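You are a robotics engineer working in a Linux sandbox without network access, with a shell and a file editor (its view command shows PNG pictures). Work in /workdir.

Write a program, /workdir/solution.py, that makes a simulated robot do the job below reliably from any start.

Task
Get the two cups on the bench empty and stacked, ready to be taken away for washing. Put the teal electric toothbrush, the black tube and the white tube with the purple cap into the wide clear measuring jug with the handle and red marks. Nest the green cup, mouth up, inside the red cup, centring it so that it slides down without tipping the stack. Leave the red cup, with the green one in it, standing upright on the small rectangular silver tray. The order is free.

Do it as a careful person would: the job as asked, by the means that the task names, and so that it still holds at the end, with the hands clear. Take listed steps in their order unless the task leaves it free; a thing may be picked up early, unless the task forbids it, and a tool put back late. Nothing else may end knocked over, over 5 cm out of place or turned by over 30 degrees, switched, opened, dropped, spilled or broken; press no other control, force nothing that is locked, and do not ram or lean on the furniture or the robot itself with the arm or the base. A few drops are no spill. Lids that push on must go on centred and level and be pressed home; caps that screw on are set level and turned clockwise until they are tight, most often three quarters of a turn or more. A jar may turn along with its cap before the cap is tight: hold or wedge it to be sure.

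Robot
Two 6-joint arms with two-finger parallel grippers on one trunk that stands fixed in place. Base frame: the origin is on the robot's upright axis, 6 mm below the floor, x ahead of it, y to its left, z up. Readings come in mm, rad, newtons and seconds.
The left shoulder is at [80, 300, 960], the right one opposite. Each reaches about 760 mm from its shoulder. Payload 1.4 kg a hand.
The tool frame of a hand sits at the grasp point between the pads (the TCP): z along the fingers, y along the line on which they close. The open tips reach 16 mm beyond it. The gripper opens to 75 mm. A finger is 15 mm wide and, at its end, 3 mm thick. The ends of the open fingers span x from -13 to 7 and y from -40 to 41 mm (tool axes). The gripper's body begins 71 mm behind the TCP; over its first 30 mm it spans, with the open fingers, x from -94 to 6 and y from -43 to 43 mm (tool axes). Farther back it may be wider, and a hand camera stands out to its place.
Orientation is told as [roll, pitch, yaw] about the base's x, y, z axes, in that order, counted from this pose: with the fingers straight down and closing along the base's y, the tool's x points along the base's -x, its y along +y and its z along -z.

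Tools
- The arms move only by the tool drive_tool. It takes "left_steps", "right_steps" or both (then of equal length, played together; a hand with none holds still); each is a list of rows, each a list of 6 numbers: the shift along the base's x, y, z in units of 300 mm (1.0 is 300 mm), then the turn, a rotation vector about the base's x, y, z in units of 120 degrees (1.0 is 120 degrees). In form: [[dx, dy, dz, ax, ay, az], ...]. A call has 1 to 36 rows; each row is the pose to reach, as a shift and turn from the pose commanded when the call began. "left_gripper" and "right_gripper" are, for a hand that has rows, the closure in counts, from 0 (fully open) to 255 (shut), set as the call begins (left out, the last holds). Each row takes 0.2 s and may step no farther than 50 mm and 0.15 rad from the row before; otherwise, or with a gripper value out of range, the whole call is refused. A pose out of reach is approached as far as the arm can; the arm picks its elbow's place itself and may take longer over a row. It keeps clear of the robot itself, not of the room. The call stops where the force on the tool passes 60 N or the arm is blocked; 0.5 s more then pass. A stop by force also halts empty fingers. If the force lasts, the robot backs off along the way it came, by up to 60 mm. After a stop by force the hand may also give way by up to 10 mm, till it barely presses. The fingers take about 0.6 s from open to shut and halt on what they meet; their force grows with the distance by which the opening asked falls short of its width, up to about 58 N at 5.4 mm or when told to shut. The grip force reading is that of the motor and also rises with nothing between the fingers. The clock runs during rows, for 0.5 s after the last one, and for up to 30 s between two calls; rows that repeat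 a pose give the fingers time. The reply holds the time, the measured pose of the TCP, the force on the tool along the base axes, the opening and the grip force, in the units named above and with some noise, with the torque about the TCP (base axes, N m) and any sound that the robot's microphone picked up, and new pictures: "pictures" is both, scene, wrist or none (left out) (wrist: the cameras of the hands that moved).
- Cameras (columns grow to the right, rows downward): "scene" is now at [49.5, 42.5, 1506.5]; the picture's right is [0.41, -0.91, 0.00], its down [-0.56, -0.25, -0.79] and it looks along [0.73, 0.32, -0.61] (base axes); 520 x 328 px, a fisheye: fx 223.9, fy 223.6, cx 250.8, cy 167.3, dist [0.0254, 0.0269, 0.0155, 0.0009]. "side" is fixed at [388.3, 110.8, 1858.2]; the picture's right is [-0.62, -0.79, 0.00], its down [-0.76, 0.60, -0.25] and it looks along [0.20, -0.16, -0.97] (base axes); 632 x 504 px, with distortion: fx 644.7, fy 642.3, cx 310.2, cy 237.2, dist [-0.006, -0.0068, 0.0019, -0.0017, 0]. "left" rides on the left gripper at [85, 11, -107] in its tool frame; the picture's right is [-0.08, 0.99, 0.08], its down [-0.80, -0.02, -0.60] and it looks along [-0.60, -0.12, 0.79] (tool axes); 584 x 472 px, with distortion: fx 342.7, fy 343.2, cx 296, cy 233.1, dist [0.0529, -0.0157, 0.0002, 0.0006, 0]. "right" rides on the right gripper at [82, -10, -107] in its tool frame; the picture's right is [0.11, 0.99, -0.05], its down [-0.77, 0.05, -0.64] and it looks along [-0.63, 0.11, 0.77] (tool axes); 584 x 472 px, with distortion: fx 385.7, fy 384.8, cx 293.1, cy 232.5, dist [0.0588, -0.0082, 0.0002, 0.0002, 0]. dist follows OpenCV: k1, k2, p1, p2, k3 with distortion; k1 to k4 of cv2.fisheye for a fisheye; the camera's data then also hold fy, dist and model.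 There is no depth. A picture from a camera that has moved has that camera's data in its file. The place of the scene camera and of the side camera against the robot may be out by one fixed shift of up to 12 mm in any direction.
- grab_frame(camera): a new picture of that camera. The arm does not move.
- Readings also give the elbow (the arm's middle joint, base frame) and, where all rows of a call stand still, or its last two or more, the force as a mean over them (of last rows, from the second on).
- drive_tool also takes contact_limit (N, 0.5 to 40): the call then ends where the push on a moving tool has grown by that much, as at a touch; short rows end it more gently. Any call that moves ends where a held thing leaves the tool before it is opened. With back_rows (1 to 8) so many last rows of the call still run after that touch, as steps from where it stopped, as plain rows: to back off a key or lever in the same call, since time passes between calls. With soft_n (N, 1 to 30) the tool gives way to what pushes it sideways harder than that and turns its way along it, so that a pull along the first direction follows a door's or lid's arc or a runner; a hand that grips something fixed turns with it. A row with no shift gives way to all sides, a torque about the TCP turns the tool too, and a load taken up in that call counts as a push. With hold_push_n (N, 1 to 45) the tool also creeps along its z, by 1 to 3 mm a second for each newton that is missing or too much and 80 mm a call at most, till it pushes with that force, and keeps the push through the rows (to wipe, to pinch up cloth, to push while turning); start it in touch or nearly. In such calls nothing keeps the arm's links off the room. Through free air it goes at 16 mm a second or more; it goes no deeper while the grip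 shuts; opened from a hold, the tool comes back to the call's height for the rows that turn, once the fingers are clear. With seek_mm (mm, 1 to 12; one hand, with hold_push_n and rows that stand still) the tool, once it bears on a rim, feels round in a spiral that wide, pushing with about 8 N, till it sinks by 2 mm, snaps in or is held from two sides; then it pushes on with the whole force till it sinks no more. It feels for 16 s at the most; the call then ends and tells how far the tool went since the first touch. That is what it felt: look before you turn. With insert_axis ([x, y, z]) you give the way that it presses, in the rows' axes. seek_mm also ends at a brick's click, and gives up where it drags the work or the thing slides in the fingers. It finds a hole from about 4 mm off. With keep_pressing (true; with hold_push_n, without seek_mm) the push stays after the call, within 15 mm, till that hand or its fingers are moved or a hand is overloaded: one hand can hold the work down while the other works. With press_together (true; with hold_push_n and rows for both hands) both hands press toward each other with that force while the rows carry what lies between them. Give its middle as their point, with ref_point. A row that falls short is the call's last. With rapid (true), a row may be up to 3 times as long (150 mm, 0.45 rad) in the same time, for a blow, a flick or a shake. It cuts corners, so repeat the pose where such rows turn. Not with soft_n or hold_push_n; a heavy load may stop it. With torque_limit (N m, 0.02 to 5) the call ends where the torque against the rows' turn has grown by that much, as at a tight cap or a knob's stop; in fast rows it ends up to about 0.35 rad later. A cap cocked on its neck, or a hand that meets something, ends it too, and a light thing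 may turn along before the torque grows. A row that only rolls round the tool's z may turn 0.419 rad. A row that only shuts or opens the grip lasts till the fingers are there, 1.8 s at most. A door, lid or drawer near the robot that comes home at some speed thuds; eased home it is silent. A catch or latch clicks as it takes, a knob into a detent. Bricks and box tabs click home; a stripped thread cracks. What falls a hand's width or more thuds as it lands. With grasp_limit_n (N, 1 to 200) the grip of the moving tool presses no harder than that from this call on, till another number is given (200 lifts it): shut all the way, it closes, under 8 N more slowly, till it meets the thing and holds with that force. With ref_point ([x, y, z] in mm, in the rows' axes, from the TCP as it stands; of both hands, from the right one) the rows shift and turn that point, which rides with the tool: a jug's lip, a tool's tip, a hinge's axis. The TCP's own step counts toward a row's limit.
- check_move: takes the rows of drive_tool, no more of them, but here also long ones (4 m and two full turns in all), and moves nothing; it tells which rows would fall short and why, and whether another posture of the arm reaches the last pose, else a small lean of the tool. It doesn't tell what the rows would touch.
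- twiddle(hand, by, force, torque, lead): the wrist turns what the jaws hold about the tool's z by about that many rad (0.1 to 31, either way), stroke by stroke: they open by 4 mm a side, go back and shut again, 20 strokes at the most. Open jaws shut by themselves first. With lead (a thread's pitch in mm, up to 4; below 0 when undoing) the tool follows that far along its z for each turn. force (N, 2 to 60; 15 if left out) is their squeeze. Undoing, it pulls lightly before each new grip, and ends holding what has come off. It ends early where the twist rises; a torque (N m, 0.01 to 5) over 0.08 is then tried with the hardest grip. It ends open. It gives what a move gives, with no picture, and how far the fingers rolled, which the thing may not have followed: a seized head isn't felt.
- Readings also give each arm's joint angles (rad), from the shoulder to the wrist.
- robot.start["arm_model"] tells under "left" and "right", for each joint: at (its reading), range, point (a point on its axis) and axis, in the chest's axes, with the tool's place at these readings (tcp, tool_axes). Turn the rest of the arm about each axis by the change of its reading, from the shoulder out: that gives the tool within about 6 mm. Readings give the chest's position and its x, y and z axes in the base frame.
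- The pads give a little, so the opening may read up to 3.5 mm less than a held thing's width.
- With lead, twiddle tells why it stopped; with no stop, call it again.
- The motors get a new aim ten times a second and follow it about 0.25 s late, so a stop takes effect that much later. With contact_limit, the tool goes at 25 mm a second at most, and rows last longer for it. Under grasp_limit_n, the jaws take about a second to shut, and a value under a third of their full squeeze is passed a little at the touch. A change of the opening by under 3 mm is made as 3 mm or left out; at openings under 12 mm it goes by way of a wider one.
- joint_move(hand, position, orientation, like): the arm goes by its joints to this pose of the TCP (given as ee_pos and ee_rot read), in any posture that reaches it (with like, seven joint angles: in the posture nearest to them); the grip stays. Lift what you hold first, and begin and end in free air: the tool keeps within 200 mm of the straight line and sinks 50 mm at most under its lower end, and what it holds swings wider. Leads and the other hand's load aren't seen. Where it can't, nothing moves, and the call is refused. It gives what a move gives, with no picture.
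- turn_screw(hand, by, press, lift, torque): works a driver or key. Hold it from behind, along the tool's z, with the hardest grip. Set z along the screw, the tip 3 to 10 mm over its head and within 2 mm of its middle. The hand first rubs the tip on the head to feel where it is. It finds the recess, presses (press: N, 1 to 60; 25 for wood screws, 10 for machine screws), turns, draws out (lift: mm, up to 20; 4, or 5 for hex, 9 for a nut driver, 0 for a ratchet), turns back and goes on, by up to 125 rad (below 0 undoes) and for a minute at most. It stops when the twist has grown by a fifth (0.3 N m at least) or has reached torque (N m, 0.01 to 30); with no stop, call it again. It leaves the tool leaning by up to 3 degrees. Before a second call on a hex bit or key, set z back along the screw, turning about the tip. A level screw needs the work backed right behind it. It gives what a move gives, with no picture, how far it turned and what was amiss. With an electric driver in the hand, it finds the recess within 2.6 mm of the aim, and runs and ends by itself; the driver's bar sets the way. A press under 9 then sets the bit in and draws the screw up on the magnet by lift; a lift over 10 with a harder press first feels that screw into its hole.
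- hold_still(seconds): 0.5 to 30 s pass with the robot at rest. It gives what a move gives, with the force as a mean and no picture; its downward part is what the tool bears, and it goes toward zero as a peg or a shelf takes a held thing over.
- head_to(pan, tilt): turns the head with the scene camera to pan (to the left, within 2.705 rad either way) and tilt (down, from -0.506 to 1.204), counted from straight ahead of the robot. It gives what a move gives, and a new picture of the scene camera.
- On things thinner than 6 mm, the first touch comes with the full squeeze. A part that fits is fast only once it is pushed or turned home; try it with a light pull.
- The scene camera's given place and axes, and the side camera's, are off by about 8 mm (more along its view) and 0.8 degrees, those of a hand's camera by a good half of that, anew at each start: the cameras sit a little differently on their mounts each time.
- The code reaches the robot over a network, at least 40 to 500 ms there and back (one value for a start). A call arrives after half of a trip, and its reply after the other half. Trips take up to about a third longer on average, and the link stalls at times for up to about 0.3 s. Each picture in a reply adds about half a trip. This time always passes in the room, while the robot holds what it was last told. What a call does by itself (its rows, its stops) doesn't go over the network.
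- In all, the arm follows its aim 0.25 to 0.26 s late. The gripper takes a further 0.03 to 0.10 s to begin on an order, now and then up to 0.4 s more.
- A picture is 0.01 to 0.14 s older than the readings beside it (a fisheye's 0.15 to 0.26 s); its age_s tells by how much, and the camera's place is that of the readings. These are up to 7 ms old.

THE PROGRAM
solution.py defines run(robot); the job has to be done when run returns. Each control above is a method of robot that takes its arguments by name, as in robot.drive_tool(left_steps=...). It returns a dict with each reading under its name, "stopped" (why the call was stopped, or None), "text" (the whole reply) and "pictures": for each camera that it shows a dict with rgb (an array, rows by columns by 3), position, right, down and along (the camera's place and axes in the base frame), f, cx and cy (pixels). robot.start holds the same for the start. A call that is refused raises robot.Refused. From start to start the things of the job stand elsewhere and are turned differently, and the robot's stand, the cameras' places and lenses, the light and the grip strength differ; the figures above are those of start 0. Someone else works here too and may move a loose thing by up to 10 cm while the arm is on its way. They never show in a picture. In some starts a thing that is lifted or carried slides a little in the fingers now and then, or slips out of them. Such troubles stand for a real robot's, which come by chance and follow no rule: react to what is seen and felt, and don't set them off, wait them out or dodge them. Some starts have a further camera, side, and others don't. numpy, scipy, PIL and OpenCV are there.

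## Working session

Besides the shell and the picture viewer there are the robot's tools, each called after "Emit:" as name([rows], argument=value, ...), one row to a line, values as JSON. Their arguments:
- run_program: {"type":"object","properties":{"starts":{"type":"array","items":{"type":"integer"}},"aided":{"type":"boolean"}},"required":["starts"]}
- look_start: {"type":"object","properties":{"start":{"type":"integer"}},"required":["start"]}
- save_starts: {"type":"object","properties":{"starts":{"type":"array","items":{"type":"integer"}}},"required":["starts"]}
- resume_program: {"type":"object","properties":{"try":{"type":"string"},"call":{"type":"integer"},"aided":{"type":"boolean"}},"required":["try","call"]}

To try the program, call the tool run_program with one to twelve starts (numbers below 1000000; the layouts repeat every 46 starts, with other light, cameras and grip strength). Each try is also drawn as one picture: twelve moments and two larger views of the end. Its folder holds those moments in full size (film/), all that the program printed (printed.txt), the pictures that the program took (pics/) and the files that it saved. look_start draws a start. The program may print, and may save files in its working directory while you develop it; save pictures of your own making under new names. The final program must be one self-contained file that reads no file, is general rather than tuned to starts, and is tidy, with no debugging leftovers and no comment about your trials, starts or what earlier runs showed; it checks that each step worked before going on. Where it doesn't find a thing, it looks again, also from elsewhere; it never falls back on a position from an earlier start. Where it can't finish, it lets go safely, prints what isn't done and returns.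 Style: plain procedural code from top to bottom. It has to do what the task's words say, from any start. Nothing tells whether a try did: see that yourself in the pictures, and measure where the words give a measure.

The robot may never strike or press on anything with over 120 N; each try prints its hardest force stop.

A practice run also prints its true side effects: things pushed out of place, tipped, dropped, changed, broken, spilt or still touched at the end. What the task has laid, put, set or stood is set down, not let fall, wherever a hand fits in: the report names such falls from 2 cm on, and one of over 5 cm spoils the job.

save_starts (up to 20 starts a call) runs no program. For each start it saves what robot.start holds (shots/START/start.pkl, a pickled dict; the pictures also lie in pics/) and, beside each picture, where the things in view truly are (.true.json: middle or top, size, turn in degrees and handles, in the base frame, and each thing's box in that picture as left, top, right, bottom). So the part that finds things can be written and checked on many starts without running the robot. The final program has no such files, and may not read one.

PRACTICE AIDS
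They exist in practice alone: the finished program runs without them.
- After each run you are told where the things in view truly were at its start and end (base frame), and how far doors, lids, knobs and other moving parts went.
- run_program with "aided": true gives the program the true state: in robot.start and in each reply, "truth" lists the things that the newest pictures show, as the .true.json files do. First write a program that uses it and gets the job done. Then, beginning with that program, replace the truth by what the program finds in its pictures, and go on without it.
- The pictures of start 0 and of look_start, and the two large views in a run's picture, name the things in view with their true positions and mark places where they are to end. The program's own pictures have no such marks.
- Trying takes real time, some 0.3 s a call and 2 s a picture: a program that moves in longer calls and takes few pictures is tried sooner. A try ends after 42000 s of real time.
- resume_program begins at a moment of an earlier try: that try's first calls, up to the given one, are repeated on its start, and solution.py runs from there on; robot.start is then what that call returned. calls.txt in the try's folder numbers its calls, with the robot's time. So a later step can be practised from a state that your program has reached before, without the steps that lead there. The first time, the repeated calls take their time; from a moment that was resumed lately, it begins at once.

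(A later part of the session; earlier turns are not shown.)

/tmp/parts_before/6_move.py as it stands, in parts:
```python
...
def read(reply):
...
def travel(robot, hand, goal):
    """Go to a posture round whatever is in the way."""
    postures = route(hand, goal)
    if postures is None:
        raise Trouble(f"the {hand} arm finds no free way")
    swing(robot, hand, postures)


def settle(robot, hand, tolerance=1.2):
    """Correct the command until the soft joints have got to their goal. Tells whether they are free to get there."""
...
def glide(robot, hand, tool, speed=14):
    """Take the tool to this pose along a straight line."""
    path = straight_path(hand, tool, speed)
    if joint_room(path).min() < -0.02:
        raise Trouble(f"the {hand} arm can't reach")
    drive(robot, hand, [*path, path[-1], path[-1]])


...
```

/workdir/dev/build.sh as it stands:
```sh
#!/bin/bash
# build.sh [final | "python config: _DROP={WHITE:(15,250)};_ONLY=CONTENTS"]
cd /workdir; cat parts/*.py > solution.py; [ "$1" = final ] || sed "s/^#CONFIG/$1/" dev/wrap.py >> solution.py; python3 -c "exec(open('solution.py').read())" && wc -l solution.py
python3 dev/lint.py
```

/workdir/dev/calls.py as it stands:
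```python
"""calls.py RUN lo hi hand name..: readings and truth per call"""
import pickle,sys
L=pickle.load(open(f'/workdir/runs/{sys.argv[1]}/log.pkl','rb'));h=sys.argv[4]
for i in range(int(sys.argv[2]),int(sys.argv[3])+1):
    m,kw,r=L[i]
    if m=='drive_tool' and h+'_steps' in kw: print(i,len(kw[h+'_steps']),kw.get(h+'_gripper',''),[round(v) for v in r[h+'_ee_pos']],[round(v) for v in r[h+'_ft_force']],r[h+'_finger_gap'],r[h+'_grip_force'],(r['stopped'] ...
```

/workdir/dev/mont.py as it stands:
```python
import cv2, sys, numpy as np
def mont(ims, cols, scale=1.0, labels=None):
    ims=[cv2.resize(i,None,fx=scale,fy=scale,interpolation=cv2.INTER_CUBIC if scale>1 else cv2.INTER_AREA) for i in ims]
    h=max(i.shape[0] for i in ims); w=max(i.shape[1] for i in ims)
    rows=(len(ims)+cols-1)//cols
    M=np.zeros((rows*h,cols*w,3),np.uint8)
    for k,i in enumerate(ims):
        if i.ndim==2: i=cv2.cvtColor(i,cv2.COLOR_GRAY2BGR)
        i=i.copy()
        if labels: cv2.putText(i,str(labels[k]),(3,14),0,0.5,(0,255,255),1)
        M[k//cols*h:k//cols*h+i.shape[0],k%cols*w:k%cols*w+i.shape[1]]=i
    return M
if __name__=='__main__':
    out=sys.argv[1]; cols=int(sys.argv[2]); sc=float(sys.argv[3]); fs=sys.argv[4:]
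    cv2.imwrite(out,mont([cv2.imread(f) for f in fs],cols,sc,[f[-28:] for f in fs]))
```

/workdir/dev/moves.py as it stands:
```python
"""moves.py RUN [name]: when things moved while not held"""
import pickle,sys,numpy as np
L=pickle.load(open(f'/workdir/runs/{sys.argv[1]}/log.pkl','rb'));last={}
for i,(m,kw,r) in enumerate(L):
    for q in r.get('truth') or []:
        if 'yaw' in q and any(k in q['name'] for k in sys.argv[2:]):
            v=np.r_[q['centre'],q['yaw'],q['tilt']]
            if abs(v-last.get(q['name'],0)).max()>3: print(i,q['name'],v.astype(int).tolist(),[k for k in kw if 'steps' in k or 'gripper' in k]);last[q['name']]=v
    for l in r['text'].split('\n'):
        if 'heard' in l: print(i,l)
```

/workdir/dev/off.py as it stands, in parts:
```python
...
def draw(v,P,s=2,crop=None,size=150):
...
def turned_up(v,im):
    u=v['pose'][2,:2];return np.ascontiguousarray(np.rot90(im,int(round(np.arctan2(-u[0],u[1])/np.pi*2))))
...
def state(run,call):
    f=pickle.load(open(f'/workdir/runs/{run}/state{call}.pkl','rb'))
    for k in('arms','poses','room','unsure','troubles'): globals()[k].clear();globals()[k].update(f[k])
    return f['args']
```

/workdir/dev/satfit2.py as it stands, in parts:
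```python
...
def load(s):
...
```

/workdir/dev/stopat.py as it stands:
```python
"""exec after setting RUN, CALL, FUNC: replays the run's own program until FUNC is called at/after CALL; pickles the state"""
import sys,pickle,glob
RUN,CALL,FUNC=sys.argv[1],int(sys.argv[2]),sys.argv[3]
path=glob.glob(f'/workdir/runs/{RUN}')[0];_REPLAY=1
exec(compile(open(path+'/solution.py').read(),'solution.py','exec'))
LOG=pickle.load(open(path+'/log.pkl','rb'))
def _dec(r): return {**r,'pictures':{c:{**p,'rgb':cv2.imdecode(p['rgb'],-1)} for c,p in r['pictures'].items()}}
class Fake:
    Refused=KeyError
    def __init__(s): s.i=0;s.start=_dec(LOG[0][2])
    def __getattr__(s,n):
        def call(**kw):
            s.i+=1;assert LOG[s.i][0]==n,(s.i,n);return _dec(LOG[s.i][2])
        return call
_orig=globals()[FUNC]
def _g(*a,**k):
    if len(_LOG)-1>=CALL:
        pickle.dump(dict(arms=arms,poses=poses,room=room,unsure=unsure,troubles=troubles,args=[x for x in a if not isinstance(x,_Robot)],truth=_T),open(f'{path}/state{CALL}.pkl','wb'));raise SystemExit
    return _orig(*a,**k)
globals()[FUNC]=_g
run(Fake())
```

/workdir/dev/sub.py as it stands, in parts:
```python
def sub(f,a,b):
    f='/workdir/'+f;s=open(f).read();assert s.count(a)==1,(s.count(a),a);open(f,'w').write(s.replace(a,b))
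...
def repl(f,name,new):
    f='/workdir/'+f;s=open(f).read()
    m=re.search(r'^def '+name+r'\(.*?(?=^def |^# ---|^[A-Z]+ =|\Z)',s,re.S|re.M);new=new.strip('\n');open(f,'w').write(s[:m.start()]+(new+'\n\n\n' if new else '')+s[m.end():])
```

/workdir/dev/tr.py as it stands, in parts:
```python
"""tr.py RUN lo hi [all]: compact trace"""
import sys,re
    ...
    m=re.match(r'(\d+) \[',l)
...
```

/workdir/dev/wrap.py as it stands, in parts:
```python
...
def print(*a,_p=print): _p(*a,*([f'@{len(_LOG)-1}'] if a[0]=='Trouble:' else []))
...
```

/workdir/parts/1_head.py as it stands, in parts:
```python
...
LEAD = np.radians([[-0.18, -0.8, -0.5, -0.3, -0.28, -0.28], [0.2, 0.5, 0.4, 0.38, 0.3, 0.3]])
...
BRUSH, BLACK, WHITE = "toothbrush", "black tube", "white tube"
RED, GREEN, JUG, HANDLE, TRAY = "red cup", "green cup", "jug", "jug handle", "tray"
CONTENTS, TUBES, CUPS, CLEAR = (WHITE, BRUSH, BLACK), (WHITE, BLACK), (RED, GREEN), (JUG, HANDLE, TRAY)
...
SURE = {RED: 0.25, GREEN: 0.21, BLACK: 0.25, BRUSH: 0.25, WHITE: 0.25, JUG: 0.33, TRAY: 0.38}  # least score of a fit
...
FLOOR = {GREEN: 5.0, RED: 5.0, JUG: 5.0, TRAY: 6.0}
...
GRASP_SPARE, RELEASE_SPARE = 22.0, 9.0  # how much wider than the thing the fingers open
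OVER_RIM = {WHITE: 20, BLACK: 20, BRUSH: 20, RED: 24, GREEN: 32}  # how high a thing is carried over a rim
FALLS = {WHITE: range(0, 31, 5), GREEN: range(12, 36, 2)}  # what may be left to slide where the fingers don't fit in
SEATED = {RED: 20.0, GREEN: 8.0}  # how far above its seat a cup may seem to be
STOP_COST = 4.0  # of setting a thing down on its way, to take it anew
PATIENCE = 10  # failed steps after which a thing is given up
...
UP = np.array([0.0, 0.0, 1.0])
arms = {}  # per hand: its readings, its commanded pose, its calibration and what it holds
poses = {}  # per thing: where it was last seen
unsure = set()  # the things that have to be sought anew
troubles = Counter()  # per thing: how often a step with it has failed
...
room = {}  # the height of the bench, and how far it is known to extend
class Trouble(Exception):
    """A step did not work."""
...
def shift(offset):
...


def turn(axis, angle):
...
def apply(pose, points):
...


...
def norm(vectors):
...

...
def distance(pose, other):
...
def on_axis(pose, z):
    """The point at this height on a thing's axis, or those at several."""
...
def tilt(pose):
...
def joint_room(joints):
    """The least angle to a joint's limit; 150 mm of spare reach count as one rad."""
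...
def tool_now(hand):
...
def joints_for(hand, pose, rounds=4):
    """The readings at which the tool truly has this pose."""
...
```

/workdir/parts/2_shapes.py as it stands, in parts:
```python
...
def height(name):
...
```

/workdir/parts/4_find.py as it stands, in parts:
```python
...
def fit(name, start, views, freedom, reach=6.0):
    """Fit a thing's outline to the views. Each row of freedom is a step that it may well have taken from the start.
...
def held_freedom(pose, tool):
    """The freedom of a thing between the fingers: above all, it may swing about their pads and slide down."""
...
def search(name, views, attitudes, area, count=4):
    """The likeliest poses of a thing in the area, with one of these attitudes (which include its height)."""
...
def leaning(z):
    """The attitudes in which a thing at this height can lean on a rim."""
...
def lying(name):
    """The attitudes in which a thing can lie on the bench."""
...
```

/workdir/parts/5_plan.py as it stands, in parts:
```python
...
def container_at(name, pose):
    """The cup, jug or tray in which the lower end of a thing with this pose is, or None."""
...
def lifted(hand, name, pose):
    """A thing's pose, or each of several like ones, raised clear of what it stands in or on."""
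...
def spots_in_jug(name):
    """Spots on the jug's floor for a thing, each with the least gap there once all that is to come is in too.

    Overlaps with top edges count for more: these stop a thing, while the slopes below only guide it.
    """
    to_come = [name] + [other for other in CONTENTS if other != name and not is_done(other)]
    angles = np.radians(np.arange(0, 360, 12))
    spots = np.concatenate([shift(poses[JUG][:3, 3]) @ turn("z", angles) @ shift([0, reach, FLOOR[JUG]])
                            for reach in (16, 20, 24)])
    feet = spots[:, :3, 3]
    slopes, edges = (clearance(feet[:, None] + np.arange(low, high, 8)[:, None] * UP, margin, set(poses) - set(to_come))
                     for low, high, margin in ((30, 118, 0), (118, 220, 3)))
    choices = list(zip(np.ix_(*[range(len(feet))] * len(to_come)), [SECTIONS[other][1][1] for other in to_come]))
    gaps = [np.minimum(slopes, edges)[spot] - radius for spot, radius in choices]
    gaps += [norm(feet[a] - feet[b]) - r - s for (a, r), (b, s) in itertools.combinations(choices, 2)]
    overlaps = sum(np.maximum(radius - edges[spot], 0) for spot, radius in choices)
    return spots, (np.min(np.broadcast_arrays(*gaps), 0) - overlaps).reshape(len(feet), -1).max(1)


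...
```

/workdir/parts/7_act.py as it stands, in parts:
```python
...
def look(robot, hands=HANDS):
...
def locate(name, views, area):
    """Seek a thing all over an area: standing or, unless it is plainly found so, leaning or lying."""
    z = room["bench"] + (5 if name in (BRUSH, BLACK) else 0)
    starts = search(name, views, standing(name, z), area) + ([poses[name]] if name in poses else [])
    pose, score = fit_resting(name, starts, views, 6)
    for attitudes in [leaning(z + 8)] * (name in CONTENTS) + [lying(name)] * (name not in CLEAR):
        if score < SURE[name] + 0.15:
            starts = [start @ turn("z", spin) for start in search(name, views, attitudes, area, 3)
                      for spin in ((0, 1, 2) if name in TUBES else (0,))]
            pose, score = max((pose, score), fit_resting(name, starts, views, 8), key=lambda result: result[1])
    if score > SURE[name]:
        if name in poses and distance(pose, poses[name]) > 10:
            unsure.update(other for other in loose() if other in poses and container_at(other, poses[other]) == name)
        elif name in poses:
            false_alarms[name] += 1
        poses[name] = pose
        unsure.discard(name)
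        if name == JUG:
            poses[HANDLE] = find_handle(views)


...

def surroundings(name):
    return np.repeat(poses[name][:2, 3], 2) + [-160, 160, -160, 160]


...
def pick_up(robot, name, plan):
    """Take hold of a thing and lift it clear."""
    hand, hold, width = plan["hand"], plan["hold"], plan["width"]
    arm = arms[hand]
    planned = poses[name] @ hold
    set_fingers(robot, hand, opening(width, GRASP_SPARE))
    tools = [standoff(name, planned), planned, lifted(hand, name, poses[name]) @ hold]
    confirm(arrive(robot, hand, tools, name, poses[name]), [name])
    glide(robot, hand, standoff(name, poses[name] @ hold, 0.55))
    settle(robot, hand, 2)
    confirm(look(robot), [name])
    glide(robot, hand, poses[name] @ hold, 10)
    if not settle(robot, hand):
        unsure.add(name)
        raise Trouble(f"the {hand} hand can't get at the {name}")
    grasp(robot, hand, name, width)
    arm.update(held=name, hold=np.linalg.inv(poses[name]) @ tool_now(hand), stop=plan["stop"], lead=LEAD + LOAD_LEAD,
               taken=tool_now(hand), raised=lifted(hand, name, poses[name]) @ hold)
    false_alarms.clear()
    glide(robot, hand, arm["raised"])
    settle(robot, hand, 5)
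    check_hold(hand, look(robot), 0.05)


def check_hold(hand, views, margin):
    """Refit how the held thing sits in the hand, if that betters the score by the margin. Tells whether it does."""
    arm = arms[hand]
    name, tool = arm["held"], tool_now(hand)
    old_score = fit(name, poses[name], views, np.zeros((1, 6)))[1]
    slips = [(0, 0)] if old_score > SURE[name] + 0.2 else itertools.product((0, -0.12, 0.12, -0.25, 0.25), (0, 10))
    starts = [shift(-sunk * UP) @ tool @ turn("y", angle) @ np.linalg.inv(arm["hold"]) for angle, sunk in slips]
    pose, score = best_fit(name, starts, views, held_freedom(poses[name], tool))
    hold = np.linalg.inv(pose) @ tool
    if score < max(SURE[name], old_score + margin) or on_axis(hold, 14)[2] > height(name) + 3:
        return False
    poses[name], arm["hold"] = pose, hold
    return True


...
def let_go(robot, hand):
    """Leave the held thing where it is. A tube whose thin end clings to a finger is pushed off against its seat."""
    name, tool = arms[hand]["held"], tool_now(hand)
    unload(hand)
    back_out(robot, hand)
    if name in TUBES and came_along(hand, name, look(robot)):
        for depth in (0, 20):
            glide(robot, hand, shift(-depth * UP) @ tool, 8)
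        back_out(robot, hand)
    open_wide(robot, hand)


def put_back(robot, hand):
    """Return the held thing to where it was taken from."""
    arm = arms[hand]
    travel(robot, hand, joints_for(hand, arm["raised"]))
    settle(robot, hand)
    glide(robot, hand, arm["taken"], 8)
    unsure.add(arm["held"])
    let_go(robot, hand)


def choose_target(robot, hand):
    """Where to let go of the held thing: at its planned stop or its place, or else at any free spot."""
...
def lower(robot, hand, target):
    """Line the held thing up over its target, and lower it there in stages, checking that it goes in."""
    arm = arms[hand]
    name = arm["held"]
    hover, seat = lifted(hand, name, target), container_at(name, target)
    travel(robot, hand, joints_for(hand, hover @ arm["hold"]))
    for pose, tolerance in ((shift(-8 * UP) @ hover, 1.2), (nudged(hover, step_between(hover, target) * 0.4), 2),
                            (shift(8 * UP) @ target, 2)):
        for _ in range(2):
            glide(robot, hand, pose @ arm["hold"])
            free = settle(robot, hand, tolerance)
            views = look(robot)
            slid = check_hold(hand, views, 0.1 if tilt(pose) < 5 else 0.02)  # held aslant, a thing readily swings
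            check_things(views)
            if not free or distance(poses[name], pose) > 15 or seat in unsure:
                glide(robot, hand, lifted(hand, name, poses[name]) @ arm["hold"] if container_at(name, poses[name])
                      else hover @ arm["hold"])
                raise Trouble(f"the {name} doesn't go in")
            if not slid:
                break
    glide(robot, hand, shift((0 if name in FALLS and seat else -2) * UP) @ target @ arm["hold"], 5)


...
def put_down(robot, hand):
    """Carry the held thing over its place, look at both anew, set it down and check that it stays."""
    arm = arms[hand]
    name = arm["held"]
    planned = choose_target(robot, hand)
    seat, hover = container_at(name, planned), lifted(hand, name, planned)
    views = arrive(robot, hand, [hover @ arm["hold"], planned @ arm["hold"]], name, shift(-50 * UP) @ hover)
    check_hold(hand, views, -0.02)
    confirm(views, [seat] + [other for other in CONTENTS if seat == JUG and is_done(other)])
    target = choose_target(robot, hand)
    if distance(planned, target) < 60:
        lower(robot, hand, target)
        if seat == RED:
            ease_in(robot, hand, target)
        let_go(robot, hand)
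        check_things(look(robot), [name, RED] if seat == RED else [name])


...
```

```bash
cd /workdir; python3 dev/calls.py 052_start114 94 101 right "hair gel tube" | cut -c1-200; python3 dev/moves.py 052_start107 "hair gel tube" "electric toothbrush" | tail -22;  python3 dev/tr.py 052_start107 160 200 | cut -c1-150; python3 dev/tr.py 052_start114 482 500 | cut -c1-150
```

```text
96 8  [685, -252, 970] [1, 0, 0] 45.6 6.9  hair[688, -253, 909] t1 y-85
97 11 69 [686, -251, 968] [2, 0, 3] 54.4 0.1  hair[655, -259, 891] t34 y-79
98 12  [669, -252, 1033] [-1, 0, -2] 54.4 0.0  hair[655, -259, 891] t34 y-79
101 11 0 [669, -252, 1034] [0, -1, -2] 74.4 0.0  hair[655, -259, 891] t34 y-79
92 hair gel tube [570, 106, 912, -57, 1] ['left_steps']
95 hair gel tube [569, 106, 907, -57, 1] ['left_steps']
98 hair gel tube [569, 106, 898, -57, 1] ['left_steps']
101 hair gel tube [570, 106, 891, -57, 1] ['left_steps']
125 hair gel tube [572, 108, 923, -57, 0] ['right_steps']
126 hair gel tube [570, 106, 917, -57, 0] ['right_steps']
132 hair gel tube [611, -138, 1059, -76, 12] ['right_steps']
133 hair gel tube [656, -247, 1052, -89, 14] ['right_steps']
139 hair gel tube [657, -248, 1056, -88, 19] ['right_steps']
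140 hair gel tube [657, -248, 1050, -88, 19] ['right_steps']
146 hair gel tube [664, -249, 998, -88, 12] ['right_steps']
152 hair gel tube [677, -249, 918, -85, 2] ['right_steps']
156 hair gel tube [675, -250, 909, -85, 2] ['right_steps']
157 hair gel tube [678, -251, 894, -84, 0] ['right_steps', 'right_gripper']
179 electric toothbrush [543, -25, 1035, 91, 1] ['right_steps']
185 electric toothbrush [642, -229, 1094, 7, 0] ['right_steps']
191 electric toothbrush [646, -231, 1091, 6, 0] ['right_steps']
197 electric toothbrush [645, -229, 1034, 6, 1] ['right_steps']
200 electric toothbrush [646, -229, 947, 6, 1] ['right_steps']
203 electric toothbrush [646, -229, 936, 6, 1] ['right_steps']
257 electric toothbrush [688, -247, 929, 6, 29] ['right_steps']
257 hair gel tube [700, -262, 897, -112, 12] ['right_steps']
160 R white [673 -248 892] tilt 0.0 err [-3.9 2. 3.6] ttilt 0 dyaw 0 s0.52 m2.6 v2
160 came_along False 0.14
163 R white [674 -248 893] tilt 0.0 err [-3.8 1.7 3.6] ttilt 0 dyaw -0 s0.46 m2.4 v2
163 plan_move ======== toothbrush right cost 2.7 width 8 [544 -24 992] h64 p90 stop None
164 set_fingers right 30 -> 29 F 0.1
172 R tooth [543 -23 934] tilt 0.0 err [-0.4 0.4 3.1] ttilt 0 s0.57 m1.6 v3
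176 R tooth [544 -24 935] tilt 0.0 err [0.1 0.1 3.7] ttilt 0 s0.50 m0.9 v2
178 set_fingers right 0 -> 6.5 F 30.8
181 H tooth [544 -23 1029] tilt 1.4 err [1.9 0.7 -0.5] ttilt 1 s0.49 m5.0 v2
181    False gap 6.5 hold [0.7 -0.6 161] h64 p90
189 H tooth [642 -231 1089] tilt 1.0 err [0.7 -3.7 0.3] ttilt 0 s0.56 m4.9 v3
189    True gap 6.5 hold [-0.4 1.4 163] h63 p91
196 H tooth [647 -234 1086] tilt 0.4 err [1.9 -6.4 0.7] ttilt 1 s0.49 m1.3 v2
196    False gap 6.5 hold [-0.4 1.4 163] h63 p91
199 H tooth [648 -235 1031] tilt 2.3 err [3.6 -7.4 2.4] ttilt 1 s0.44 m6.6 v2
199    False gap 6.5 hold [-0.4 1.4 163] h63 p91
499 travel right miss [1.6 -1.6 -7.] [-0.3 1.2 -0.8] lead [-0. -0.5 -0.7 -1.4 -0. -0.] F [5.0, -0.2, -1.5]
```

```bash
cd /workdir; python3 dev/tr.py 052_start107 200 262 | cut -c1-150;  python3 dev/calls.py 052_start107 252 262 right "face wash tube" | cut -c1-200;  python3 dev/tr.py 052_start114 478 530 | cut -c1-150 | uniq;  python3 dev/moves.py 052_start114 "face wash tube" | tail
```

```text
202 H tooth [648 -234 945] tilt 2.9 err [2.2 -6.7 2.8] ttilt 1 s0.26 m7.0 v2
202    False gap 6.5 hold [-0.4 1.4 163] h63 p91
204 set_fingers right 16 -> 15 F 0.1
208 R tooth [649 -232 932] tilt 0.0 err [2.3 -4.1 2.3] ttilt 0 s0.53 m3.1 v2
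208 plan_move ======== black tube right cost 8.0 width 55 [658 -4.1 1004] h2 p85 stop None
216 R black [654 -7.4 924] tilt 0.0 err [-0.6 -3.3 1.4] ttilt 0 dyaw -2 s0.56 m3.2 v3
220 R black [654 -8. 924] tilt 0.0 err [-0.6 -3.9 1.3] ttilt 0 dyaw -1 s0.57 m0.7 v2
223 set_fingers right 0 -> 56 F 17.1
224 glide right miss [0. 0.5 -8.4] [-0.8 1.1 0.1] lead [0. -0.5 -0.3 -1.1 0. 0.] F [-3.8, -3.6, -3.1]
225 settle right miss [0.1 0.5 -3.8] [-0.2 0.5 0.1] lead [-0. -0.7 -0.3 -1.5 0. 0.] F [5.3, 3.7, -0.9]
227 H black [653 -7. 1030] tilt 1.1 err [-0.5 -1.9 3.3] ttilt 1 dyaw -1 s0.64 m2.1 v2
227    False gap 56 hold [1.2 -3.6 174] h-90 p85
236 H black [642 -268 1090] tilt 0.9 err [-0.8 -0.1 1.7] ttilt 1 dyaw -1 s0.55 m3.7 v3
236    True gap 56 hold [0.8 -3.8 174] h-90 p84
244 settle right miss [0.1 -0. -2.1] [-0. 0.1 0.1] lead [0. -0.3 -0.2 -1.7 -0.3 -0.1] F [-5.7, 1.6, -4.1]
246 H black [639 -264 1074] tilt 0.8 err [0.1 -1.4 1.8] ttilt 2 dyaw -0 s0.59 m2.1 v2
246    False gap 56 hold [0.8 -3.8 174] h-90 p84
254 settle right miss [0.9 0. 4.6] [0. -1.1 0.2] lead [0. 0.2 0.1 -0.3 0. -0.1] F [-0.5, -0.6, 2.0]
256 H black [641 -265 1024] tilt 2.5 err [0. -1.1 1.2] ttilt 3 dyaw 0 s0.55 m3.9 v2
256    False gap 56 hold [0.8 -3.8 174] h-90 p84
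257 glide right miss [-1.1 -0.6 -7.5] [-0.4 0.9 0.2] lead [0. 0.2 0.1 -0.3 0. -0.1] F [0.6, -1.4, 1.0]
261 settle right miss [0.6 -0.5 -2.3] [0.1 0.2 -0.3] lead [0.1 -0.2 -0.4 -1. -0. 0.1] F [4.8, -0.8, -1.7]
252 3  [656, -253, 1096] [-5, 1, -2] 56.1 16.8  face[641, -264, 1028] t3 y141
253 3  [656, -253, 1096] [3, -2, 2] 56.1 16.8  face[642, -265, 1028] t3 y141
254 3  [656, -253, 1096] [0, -1, 2] 56.1 16.7  face[642, -265, 1028] t3 y141
257 20  [654, -254, 995] [1, -1, 1] 56.1 17.2  face[639, -265, 927] t1 y141
258 3  [654, -253, 997] [2, -1, -2] 56.1 16.4  face[639, -263, 928] t1 y141
259 3  [653, -254, 996] [1, 0, -2] 56.1 16.6  face[638, -263, 927] t1 y141
260 3  [654, -253, 998] [-1, 0, -4] 56.1 16.8  face[639, -263, 929] t1 y141
261 3  [656, -254, 1001] [5, -1, -2] 56.1 16.9  face[641, -264, 932] t2 y141
478 glide right miss [1.4 2.2 49] [0.1 -7.3 0.9] lead [-0. -0.7 -1. -1.9 -0. -0.1] F [-0.8, -0.4, 5.7]
478 settle right miss [1.4 2.2 49] [0.1 -7.3 0.9] lead [-0. -0.5 -0.7 -1.4 -0. -0.] F [-0.8, -0.4, 5.7]
480 H black [681 -274 986] tilt 1.0 err [-4.4 5. 0.8] ttilt 3 dyaw 8 s0.40 m25 v2
480    True gap 10 hold [8.4 -4.1 165] h-7 p93
481 glide right miss [-0.6 0.3 -11] [0.5 2.1 0.1] lead [-0. -0.5 -0.7 -1.4 -0. -0.] F [-0.6, -0.7, -5.2]
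Trouble: the black tube doesn't go in @481
Trouble: the right arm finds no free way @481
499 travel right miss [1.6 -1.6 -7.] [-0.3 1.2 -0.8] lead [-0. -0.5 -0.7 -1.4 -0. -0.] F [5.0, -0.2, -1.5]
501 glide right miss [2.6 1.3 14] [0.8 -2.8 0.4] lead [0. -0.7 -0.7 -1.6 -0.3 -0.1] F [-0.4, -0.4, 2.0]
502 set_fingers right 15 -> 15 F 0.1
505 R black [561 -82 912] tilt 16 err [0.4 -32 74] ttilt 94 dyaw -71 s0.05 m1.3 v2
505 came_along False 0.03
506 plan_move ======== red cup left cost 7.5 width 7 [682 69 912] h-25 p60 stop None
507 set_fingers left 29 -> 29 F 0.0
509 R red c [667 38 870] tilt 0.0 err [-0.7 -0. 0.8] ttilt 0 s0.51 m0.5 v1
514 R red c [667 39 870] tilt 0.0 err [-0.5 0.8 0.7] ttilt 0 s0.56 m1.2 v3
518 R red c [666 39 870] tilt 0.0 err [-0.9 1.5 0.8] ttilt 0 s0.52 m0.9 v2
521 set_fingers left 0 -> 8.0 F 42.7
522 settle left miss [0.9 -1.3 -1.6] [-0.3 -0.1 -0.1] lead [0. -0.5 -0.3 -1.1 0. 0.] F [-0.7, 0.7, -3.2]
524 H red c [666 42 896] tilt 2.2 err [-0.5 1.8 1.6] ttilt 1 s0.47 m3.3 v2
524    False gap 8.0 hold [17 31 90] h-25 p60
478 face wash tube [687, -280, 989, 33, 3] ['right_steps']
481 face wash tube [691, -279, 1070, 34, 5] ['right_steps']
494 face wash tube [439, -295, 1027, 25, 22] ['right_steps']
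495 face wash tube [345, -300, 998, 26, 2] ['right_steps']
498 face wash tube [621, -93, 917, 49, 32] ['right_steps']
499 face wash tube [590, -51, 919, 61, 31] ['right_steps']
500 face wash tube [589, -50, 926, 62, 31] ['right_steps']
501 face wash tube [595, -46, 916, 65, 33] ['right_steps']
502 face wash tube [562, -50, 841, 135, 94] ['right_steps', 'right_gripper']
574 face wash tube [566, -51, 841, 121, 94] ['left_steps']
```

```bash
cd /workdir; cat > dev/slides.py <<'E'
"""true slides: thing's middle in the (read) tool frame while held"""
import glob,pickle,sys,numpy as np
from scipy.spatial.transform import Rotation
N=['electric toothbrush','face wash tube','hair gel tube']
for path in sorted(sum((glob.glob('/workdir/runs/'+g) for g in sys.argv[1:]),[])):
    try: L=pickle.load(open(path+'/log.pkl','rb'))
    except Exception: continue
    held={}
    for i,(n,kw,r) in enumerate(L):
        if n!='drive_tool': continue
        T={t['name']:t for t in r.get('truth') or []}
        for h in('left','right'):
            R=Rotation.from_euler('xyz',r[h+'_ee_rot']).as_matrix()@np.diag([-1,1,-1]);p=np.array(r[h+'_ee_pos'])
            if h+'_gripper' in kw:
                held.pop(h,None)
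                c=[(np.linalg.norm((T[k]['centre']-p)[:2]),k) for k in N if k in T]
                if kw[h+'_gripper']==255 and c and min(c)[0]<30: k=min(c)[1];held[h]=[k,R.T@(T[k]['centre']-p),R.T@[0,0,1],i,p]
            elif h in held and held[h][0] in T:
                k,o,up,i0,p0=held[h];q=R.T@(T[k]['centre']-p);d=q-o
                if r[h+'_finger_gap']<1 or r['stopped']: print(path[14:],i,k[:8],'OUT after',i-i0,'calls, moved',round(np.linalg.norm(p-p0)),'up',round(p[2]-p0[2]));held.pop(h);continue
                if np.linalg.norm(d)>6: print(path[14:],i,k[:8],'call',i-i0,'axial',round(d@up),'lateral',round(np.linalg.norm(d-(d@up)*up)))
                held[h][1]=q
E
python3 dev/slides.py "03[5-9]*" "04[0-7]*" "05*" | grep -v start114 | awk '!s[substr($1,5) $3 $4 $5 $7]++'
```

```text
036_start59 76 hair gel call 8 axial 8 lateral 5
036_start59 126 electric call 7 axial 1 lateral 10
036_start59 165 face was call 1 axial -7 lateral 6
036_start61 179 electric call 7 axial 1 lateral 7
036_start61 218 face was OUT after 1 calls, moved 57 up 57
036_start61 255 face was call 6 axial 1 lateral 7
036_start64 78 hair gel call 6 axial 1 lateral 6
036_start64 128 electric call 7 axial 5 lateral 8
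036_start64 233 face was call 10 axial 2 lateral 9
036_start67 172 face was call 8 axial 3 lateral 8
036_start68 133 electric call 7 axial 0 lateral 6
036_start68 228 face was call 7 axial -3 lateral 5
036_start69 127 electric call 1 axial -9 lateral 4
037_start64 151 electric call 7 axial 6 lateral 7
037_start74 131 electric call 13 axial 0 lateral 6
037_start74 176 face was call 12 axial 4 lateral 5
037_start75 77 hair gel call 8 axial -4 lateral 13
037_start75 127 electric call 6 axial -5 lateral 9
037_start75 174 face was call 7 axial 7 lateral 4
037_start76 79 hair gel call 8 axial -9 lateral 0
037_start76 128 electric call 7 axial -1 lateral 12
037_start76 173 face was call 8 axial 8 lateral 7
037_start77 168 face was OUT after 1 calls, moved 61 up 61
037_start79 78 hair gel call 8 axial -4 lateral 7
037_start79 124 electric call 6 axial 0 lateral 8
037_start79 168 face was call 7 axial 2 lateral 6
037_start81 76 hair gel call 7 axial -5 lateral 4
037_start81 181 electric call 6 axial 3 lateral 16
037_start81 228 face was call 1 axial -4 lateral 7
041_start74 201 hair gel call 1 axial -20 lateral 8
047_start100 158 hair gel call 8 axial 14 lateral 11
047_start100 211 electric call 6 axial -2 lateral 22
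047_start100 259 face was call 7 axial 9 lateral 19
047_start101 232 face was call 8 axial 1 lateral 7
047_start107 191 electric call 6 axial 0 lateral 8
047_start107 239 face was call 8 axial 3 lateral 6
047_start109 249 face was call 7 axial 1 lateral 6
047_start112 104 hair gel OUT after 1 calls, moved 39 up 39
047_start122 127 electric call 7 axial 0 lateral 8
047_start122 173 face was call 7 axial 8 lateral 6
051_start107 71 hair gel OUT after 1 calls, moved 32 up 32
051_start107 210 electric call 7 axial 2 lateral 10
051_start109 75 hair gel call 6 axial 4 lateral 23
051_start110 127 electric call 8 axial 6 lateral 9
051_start122 69 hair gel call 1 axial -8 lateral 1
051_start122 126 electric call 7 axial -1 lateral 9
051_start122 164 face was OUT after 1 calls, moved 57 up 57
051_start127 76 hair gel call 7 axial -5 lateral 7
051_start127 176 electric call 7 axial 2 lateral 12
051_start127 213 face was call 1 axial -4 lateral 7
051_start74 135 electric call 13 axial -5 lateral 10
051_start74 169 face was OUT after 1 calls, moved 59 up 59
051_start75 132 electric call 6 axial 3 lateral 7
052_start104 76 hair gel call 7 axial 10 lateral 6
052_start104 177 face was call 10 axial 4 lateral 8
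052_start107 185 electric call 7 axial 1 lateral 11
052_start120 130 electric call 13 axial 1 lateral 7
052_start96 172 face was call 1 axial -21 lateral 2
052_start96 194 face was OUT after 23 calls, moved 250 up 126
052_start98 133 electric call 11 axial 0 lateral 9
```

```bash
cd /workdir; export OMP_NUM_THREADS=1; (python3 dev/stopat.py 052_start96 174 check_hold >/dev/null & python3 dev/stopat.py 052_start114 300 check_hold >/dev/null; wait); cat > /tmp/g.py <<'E'
exec(open('/workdir/dev/off.py').read())
hand,views,m=state('052_start96',174)
name=BLACK;tool=tool_now(hand)
for sunk in (0,5,10,15,20,25,30):
    st=shift(-sunk*UP)@poses[name];p,s=fit(name,st,views,held_freedom(poses[name],tool))
    print(sunk,round(fit(name,st,views,np.zeros((1,6)))[1],2),'->',p[:3,3]-poses[name][:3,3],round(s,2),tilt(p))
cv2.imwrite('/tmp/a.png',np.hstack([cv2.resize(turned_up(v,draw(v,{BLACK:poses[BLACK]})),(700,700)) for v in views]))
E
python3 /tmp/g.py
```

```text
0 0.49 -> [-2.  -0.6 -2.9] 0.49 0.8500912785395772
5 0.49 -> [ -1.2  -0.2 -20.1] 0.63 0.7691957462888861
10 0.5 -> [ -1.2  -0.1 -20.2] 0.63 0.7656061524937778
15 0.62 -> [ -1.3  -0.1 -20.4] 0.63 0.7626929183631065
20 0.62 -> [ -1.3  -0.1 -20.5] 0.63 0.7610335826623905
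25 0.62 -> [ -1.3  -0.1 -20.6] 0.63 0.7599348112877682
30 0.6 -> [ -1.3  -0.1 -20.8] 0.63 0.7598656672958931
```

View /tmp/a.png

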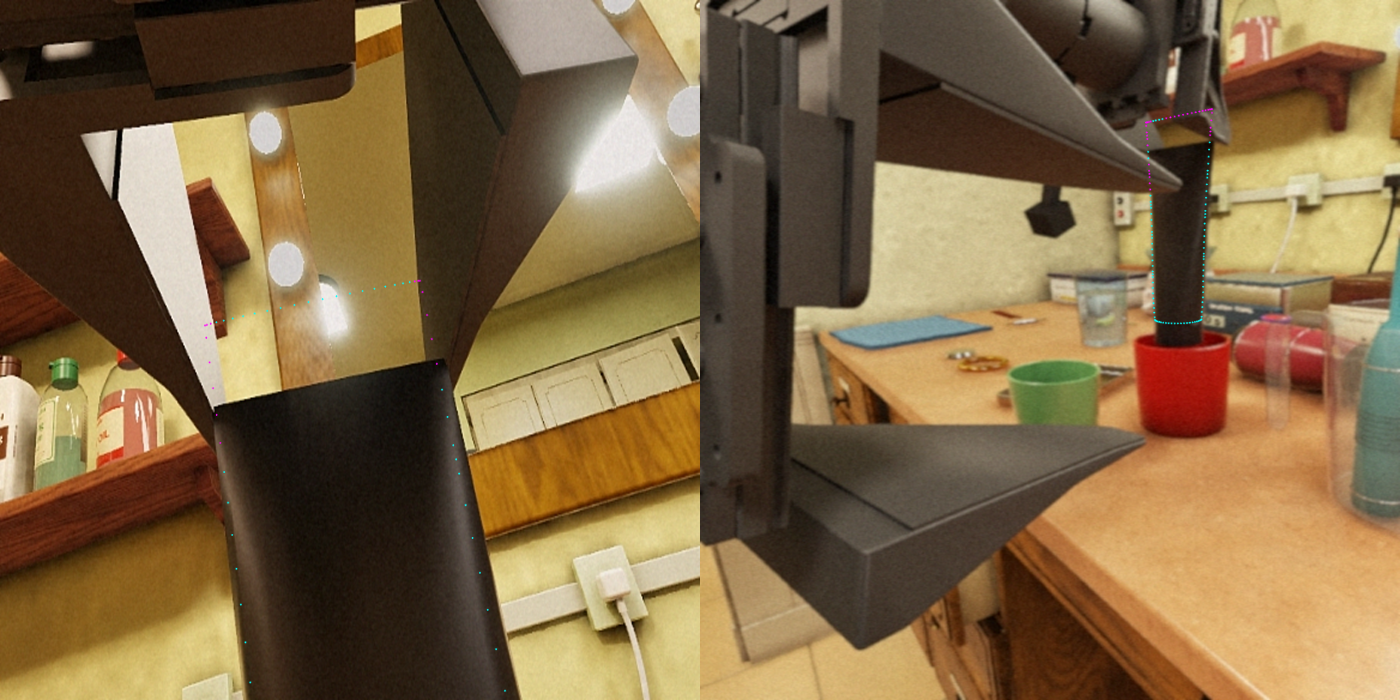

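```bash
cd /workdir; sed -n 74,180p parts/4_find.py
```

```text
def slice_evidence(views, depth_maps, grid):
    """Over a level grid of points: the mean colour maps and the mean edge, turned into the grid's plane."""
    total, count = np.zeros(grid.shape[:2] + (len(COLOURS) + 2,), np.float32), np.ones(grid.shape[:2])
    for view, depth_map in zip(views, depth_maps):
        pixels, depth = project(view, grid)
        seen = in_sight(depth_map, pixels, depth)
        edge = sample(cv2.GaussianBlur(view["edges"], (0, 0), 1), pixels)[seen]
        angle = np.arctan2(edge[:, 1], edge[:, 0]) / 2
        normal = np.c_[np.cos(angle), np.sin(angle)]
        normal = np.stack([(np.gradient(pixels, axis=k)[seen] * normal).sum(1) for k in (0, 1)], -1)
        total[seen] += np.c_[sample(view["colours"], pixels)[seen] / 255, norm(edge)[:, None] * doubled(normal)]
        count += seen
    return total / np.float32(count[..., None])


def probes(name, attitude):
    """Points of a thing so turned, each with the evidence expected there: its colours, and edges on its top."""
    channels = np.eye(len(COLOURS) + 2)
    found = []
    if tilt(attitude) < 1 and name != BRUSH:
        rim = apply(attitude, ring(name, height(name), 32))
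        edges = -doubled((np.roll(rim, 1, 0) - np.roll(rim, -1, 0))[:, :2]) @ channels[-2:]
        found += list(zip(rim, edges / len(rim)))
    if name not in CLEAR:
        across = attitude[:3, 1]
        sides = [across, -across, np.cross(across, UP), np.cross(UP, across)][:4 if tilt(attitude) < 45 else 2]
        for z, side in itertools.product(np.array([0.07, 0.35, 0.6, 0.9]) * height(name), sides):
            colour, (length, width) = channels[colour_at(name, z)], half_axes(name, z)
            found.append((on_axis(attitude, z) + 0.7 * width * side, colour / 16))
            found.append((on_axis(attitude, z) + (length + 12) * side, -colour / 24))
    return found


def level_grid(area, z, border=0):
    """Points over an area at this height, with so many more round it."""
    xs, ys = (low + CELL * np.arange(-border, (high - low) // CELL + border) for low, high in (area[:2], area[2:]))
    return np.stack(np.meshgrid(xs, ys, [z], indexing="ij"), -1)[:, :, 0]


def probe_scores(name, views, attitudes, area):
    """For each attitude and each place in the area, how well the views bear out a thing's probes."""
    border = 90 if tilt(attitudes[0]) > 1 else 36
    depth_maps = [cover(view, name) for view in views]
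    slices = {}
    scores = np.zeros((len(attitudes), *level_grid(area, 0).shape[:2]), np.float32)
    for score, attitude in zip(scores, attitudes):
        for point, expected in probes(name, attitude):
            z = round(point[2])
            if z not in slices:
                slices[z] = np.moveaxis(slice_evidence(views, depth_maps, level_grid(area, z, border)), -1, 0).copy()
            i, j = border + np.int32(np.round(point[:2] / CELL))
            for k in np.flatnonzero(expected):
                score += expected[k] * slices[z][k, i:i + score.shape[0], j:j + score.shape[1]]
    return scores


def wall_scores(views, feet):
    """For a grid of places, how plainly the views show the two sides of a jug that stands there."""
    levels = np.linspace(8, height(JUG) - 10, 8)[:, None, None, None]
    total, count = np.zeros(feet.shape[:2]), 1.0 + len(views)
    for view, side in itertools.product(views, (1, -1)):
        across = side * unit(np.cross(feet - view["pose"][:3, 3], UP))
        pixels, depth = project(view, feet + levels * UP + half_axes(JUG, levels)[0] * across)
        seen = in_sight(cover(view, JUG), pixels, depth)
        edges = np.array([sample(view["edges"], level) for level in pixels])
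        total += (seen * np.maximum(-(edges * doubled(pixels[-1] - pixels[0])).sum(-1), 0)).sum(0)
        count = count + seen.sum(0)
    return total / count


def search(name, views, attitudes, area, count=4):
    """The likeliest poses of a thing in the area, with one of these attitudes (which include its height)."""
    places = level_grid(area, 0)
    if name == JUG:
        scores = np.array([wall_scores(views, places + attitude[:3, 3]) for attitude in attitudes]) - CLUTTER
    else:
        scores = probe_scores(name, views, attitudes, area)
    found = []
    for _ in range(count):
        k, i, j = np.unravel_index(scores.argmax(), scores.shape)
        found.append((scores[k, i, j], shift(places[i, j]) @ attitudes[k]))
        scores[:, max(i - 5, 0):i + 6, max(j - 5, 0):j + 6] = -1
    return [pose for score, pose in found if score >= 0.6 * found[0][0]]


def standing(name, z):
    """The attitudes in which a thing can stand at this height."""
    step = {TRAY: 4, BLACK: 15, WHITE: 15}.get(name, 180)
    return shift([0, 0, z]) @ turn("z", np.radians(np.arange(0, 180, step)))


def leaning(z):
    """The attitudes in which a thing at this height can lean on a rim."""
    headings = turn("z", np.radians(np.arange(0, 360, 20)))
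    return np.concatenate([shift(z * UP) @ headings @ turn("y", np.radians(lean)) for lean in (12, 22, 32)])


def lying(name):
    """The attitudes in which a thing can lie on the bench."""
    headings = turn("z", np.radians(np.arange(0, 360, 7.5)))
    return shift((room["bench"] + SECTIONS[name][1][1]) * UP) @ headings @ turn("y", np.pi / 2)


def best_fit(name, starts, views, freedom):
    return max((fit(name, start, views, freedom) for start in starts), key=lambda result: result[1], default=(None, 0))
```

```bash
cd /workdir; cat > /tmp/e.py <<'E'
import sys;sys.path.insert(0,'/workdir/dev')
from sub import *
f='parts/7_act.py'
sub(f,'''    for attitudes in [leaning(z + 8)] * (name in CONTENTS) + [lying(name)] * (name not in CLEAR):
        if score < SURE[name] + 0.15:
            starts = [start @ turn("z", spin) for start in search(name, views, attitudes, area, 3)
''','''    searches = [(leaning(z + rise), surroundings(JUG, 50)) for rise in (8, 35) if JUG in poses]
    searches = (searches + [(leaning(z + 8), area)]) * (name in CONTENTS) + [(lying(name), area)] * (name not in CLEAR)
    for attitudes, where in searches:
        if score < SURE[name] + 0.15:
            starts = [start @ turn("z", spin) for start in search(name, views, attitudes, where, 3)
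''')
sub(f,'''def surroundings(name):
    return np.repeat(poses[name][:2, 3], 2) + [-160, 160, -160, 160]
''','''def surroundings(name, reach=160):
    return np.repeat(poses[name][:2, 3], 2) + [-reach, reach, -reach, reach]
''')
sub(f,'''               taken=tool_now(hand), raised=lifted(hand, name, poses[name]) @ hold)
''','''               spot=poses[name][:3, 3], taken=tool_now(hand), raised=lifted(hand, name, poses[name]) @ hold)
''')
sub(f,'''    check_hold(hand, look(robot), 0.05)
''','''    if check_hold(hand, look(robot), 0.05) and name in TUBES and arm["hold"][2, 3] > height(name) - 3:
        put_back(robot, hand)
        raise Trouble(f"the {name} has nearly slid out of the fingers")
''')
sub(f,'''    slips = [(0, 0)] if old_score > SURE[name] + 0.2 else itertools.product((0, -0.12, 0.12, -0.25, 0.25), (0, 10))
''','''    slips = itertools.product((0,) if old_score > SURE[name] + 0.2 else (0, -0.12, 0.12, -0.25, 0.25), (0, 10, 22))
''')
sub(f,'''on_axis(hold, 14)[2] > height(name) + 3:''','''apply(hold, np.array([[4, 0, 14]]))[0, 2] > height(name) + 3:''')
sub(f,'''    unload(hand)
    back_out''','''    unload(hand, max(FALLS.get(name, [10])))
    back_out''')
repl(f,'put_back','''
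def lift_clear(robot, hand):
    """Raise the held thing further if it reaches into a container, or nearly."""
    name = arms[hand]["held"]
    lowered = shift(-12 * UP) @ poses[name]
    if container_at(name, lowered):
        glide(robot, hand, lifted(hand, name, lowered) @ arms[hand]["hold"])


def put_back(robot, hand):
    """Return the held thing to where it was taken from, allowing as far as may be for its having slid."""
    arm = arms[hand]
    slid = arm["spot"] - (arm["taken"] @ np.linalg.inv(arm["hold"]))[:3, 3]
    for share in (1, 0.5, 0):
        raised, taken = tools = shift(share * slid) @ np.array([arm["raised"], arm["taken"]])
        if joint_room(joints_for(hand, tools)).min() > 0:
            break
    if distance(tool_now(hand), raised) > 35:
        lift_clear(robot, hand)
        travel(robot, hand, joints_for(hand, raised))
    glide(robot, hand, raised)
    settle(robot, hand)
    glide(robot, hand, taken, 8)
    unsure.add(arm["held"])
    let_go(robot, hand)
''')
sub(f,'''            if not free or distance(poses[name], pose) > 15 or seat in unsure:
''','''            if not free and seat == JUG and distance(poses[name], target) < min(25 * troubles[name], MOST_LODGED):
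                glide(robot, hand, tool_now(hand))  # it rests on what is in the jug already
                return
            if not free or distance(poses[name], pose) > 15 or seat in unsure:
''')
sub(f,'''    planned = choose_target(robot, hand)
    seat, hover''','''    lift_clear(robot, hand)
    planned = choose_target(robot, hand)
    seat, hover''')
repl('parts/6_move.py','unload','''
def unload(hand, fall=np.inf):
    """Note that a hand's thing has left it, and has sunk by this much at most onto what was below it."""
    name = arms[hand]["held"]
    arms[hand].update(held=None, lead=LEAD)
    least, poses[name][2, 3] = poses[name][2, 3] - fall, room["bench"]
    seat = container_at(name, poses[name])
    poses[name][2, 3] = max(least, poses[seat][2, 3] + FLOOR[seat] if seat else room["bench"])
''')
sub('parts/1_head.py','OVER_RIM = {WHITE: 20, BLACK: 20, BRUSH: 20,','OVER_RIM = {WHITE: 20, BLACK: 26, BRUSH: 26,')
sub('parts/1_head.py','STOP_COST =','''MOST_LODGED = 60.0  # how far above the jug's floor a thing may be left on top of the others
STOP_COST =''')
E
python3 /tmp/e.py; dev/build.sh; python3 dev/tr.py 052_start114 298 481 | grep "settle right miss" | awk '{print $1,$5,$6,$7}' | tr '\n' ';'
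```

```text
1807 solution.py
undefined [] unused ['build_edges'] long []
298 [3.8 2.2 47];320 [6. 5.5 48];341 [7.1 3.2 52];365 [6.8 3.7 54];388 [6.1 2.7 53];410 [5.1 4.2 53];431 [3.9 5.4 55];454 [2.1 7.6 54];472 [0.2 -0.6 -2.];478 [1.4 2.2 49];
```

```bash
cd /workdir; sed -i 's/^MOST_LODGED = 60.0/MOST_LODGED = 70.0/' parts/1_head.py; sed -i 's/for reach in (16, 20, 24)\]/for reach in (16, 20, 24, 28)]/' parts/5_plan.py; dev/build.sh; export OMP_NUM_THREADS=1;  (python3 dev/plan_test.py "[0,6,20]" > /tmp/p0.txt &  python3 dev/plan_test.py "[15,22]" > /tmp/p1.txt; wait); sort -n /tmp/p0.txt /tmp/p1.txt | sed -E 's/ h-?[0-9]+p/ p/g; s/ at \[[^)]*\)//g'
```

```text
1807 solution.py
undefined [] unused ['build_edges'] long []
0 whi:R 11 w47 p50 7/3 f5 | too:R 3 w8 p90 50/16 | bla:R 8 w55 p85 5/15 | red:L 5 w6 p50 35/50 | gre:L 20 w5 p55 50/3 f20 53s
6 whi:R 9 w47 p45 16/4 f5 | too:R 3 w8 p90 50/16 | bla:R 17 w55 p85 6/13 | red:R* 25 w9 p65 17/24 | red:L 7 w7 p60 32/50 | gre:L 20 w5 p55 50/3 f20 49s
15 whi:L* 25 w27 p75 6/6 | whi:R 12 w47 p55 39/3 f10 | too:R 3 w8 p90 50/16 | bla:R 8 w55 p85 5/15 | red:L 7 w7 p60 30/50 | gre:L 19 w4 p45 50/3 f20 80s
20 whi:R* 18 w28 p65 23/25 | whi:R 9 w47 p45 32/4 f5 | too:R 3 w8 p90 50/16 | bla:R 11 w55 p95 3/15 | red:L 13 w9 p65 25/45 | gre:L 19 w5 p55 50/3 f20 82s
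22 whi:R 15 w47 p60 11/3 f15 | too:R 3 w8 p90 50/16 | bla:L* 14 w55 p80 14/50 | bla:R 5 w55 p90 50/10 | red:L 7 w7 p60 32/50 | gre:L 20 w5 p55 50/3 f20 48s
```

Emit:
resume_program(try="052_start114", call=103, aided=true)

```text
start 114: the program ran to its end; ended at 1727 s after 504 calls; force stops 0; side effects: none; picture: runs/053_start114/film.png
truly, at the start (base frame, mm): electric toothbrush middle [541.0, 15.0, 934.0], turned 109.0 degrees; measuring jug middle [658.0, -251.0, 898.0], turned 150.0 degrees; face wash tube middle [669.0, 38.0, 926.0], turned 86.0 degrees; hair gel tube middle [693.0, -121.0, 888.0], turned -84.0 degrees; rinse mug middle [541.0, 15.0, 868.0], turned 109.0 degrees; red cup middle [669.0, 38.0, 873.0], turned 86.0 degrees; jewellery tray middle [667.0, 182.0, 834.0], turned 114.0 degrees; gold bangle middle [584.0, 401.0, 831.0], turned 96.0 degrees; silver locket middle [576.0, 480.0, 832.0], turned 96.0 degrees; polish drawer middle [599.0, 400.0, 704.0], slid to 0.0 (shut 0.0, open 240.0); toothbrush head middle [549.0, 17.0, 1031.0], turned to 0.0 degrees (shut 0.0, open 360.0); wide middle drawer middle [649.0, -100.0, 722.0], slid to 0.0 (shut 0.0, open 240.0); water beaker middle [786.0, 343.0, 891.0], turned 96.0 degrees; brush drawer middle [599.0, 400.0, 554.0], slid to 0.0 (shut 0.0, open 240.0); lipstick cap middle [776.0, -160.0, 877.0], turned -119.0 degrees; lipstick middle [776.0, -160.0, 859.0], turned -119.0 degrees
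truly, at the end (base frame, mm): electric toothbrush middle [626.0, -255.0, 933.0], turned 84.0 degrees; measuring jug middle [640.0, -262.0, 898.0], turned 154.0 degrees; face wash tube middle [675.0, -255.0, 925.0], turned 100.0 degrees; hair gel tube middle [641.0, -290.0, 892.0], turned -67.0 degrees; rinse mug middle [666.0, 182.0, 877.0], turned 137.0 degrees; red cup middle [666.0, 182.0, 877.0], turned 98.0 degrees; jewellery tray middle [667.0, 182.0, 834.0], turned 114.0 degrees; toothbrush head middle [634.0, -256.0, 1030.0], turned to -5.4 degrees (shut 0.0, open 360.0); gold bangle middle [584.0, 401.0, 831.0], turned 96.0 degrees; silver locket middle [576.0, 480.0, 832.0], turned 96.0 degrees
truly, parts that move: polish drawer slides from 0 (shut) to 240 (open) mm: 0 at the start, 0 to 0 on the way, 0 at the end; toothbrush head turns from 0 (shut) to 360 (open) degrees: 0 at the start, -5.5 to 0 on the way, -5.4 at the end; wide middle drawer slides from 0 (shut) to 240 (open) mm: 0 at the start, 0 to 0 on the way, 0 at the end; brush drawer slides from 0 (shut) to 240 (open) mm: 0 at the start, 0 to 0 on the way, 0 at the end; hair dryer switch turns from 0 (shut) to 50 (open) degrees: -0 at the start, -0 to -0 on the way, -0 at the end; wax heat dial turns from 0 (shut) to 140 (open) degrees: 0 at the start, 0 to 0 on the way, 0 at the end; toothbrush button slides from 0 (shut) to 3 (open) mm: -0 at the start, -0 to -0 on the way, -0 at the end; cleaner start button slides from 0 (shut) to 3 (open) mm: -0 at the start, -0 to -0 on the way, -0 at the end
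Trouble: not seen where expected: jug @200
Trouble: the black tube doesn't go in @241
Trouble: the black tube can't be set down as it is held @254
Trouble: not seen where expected: white tube @278
Done.
```

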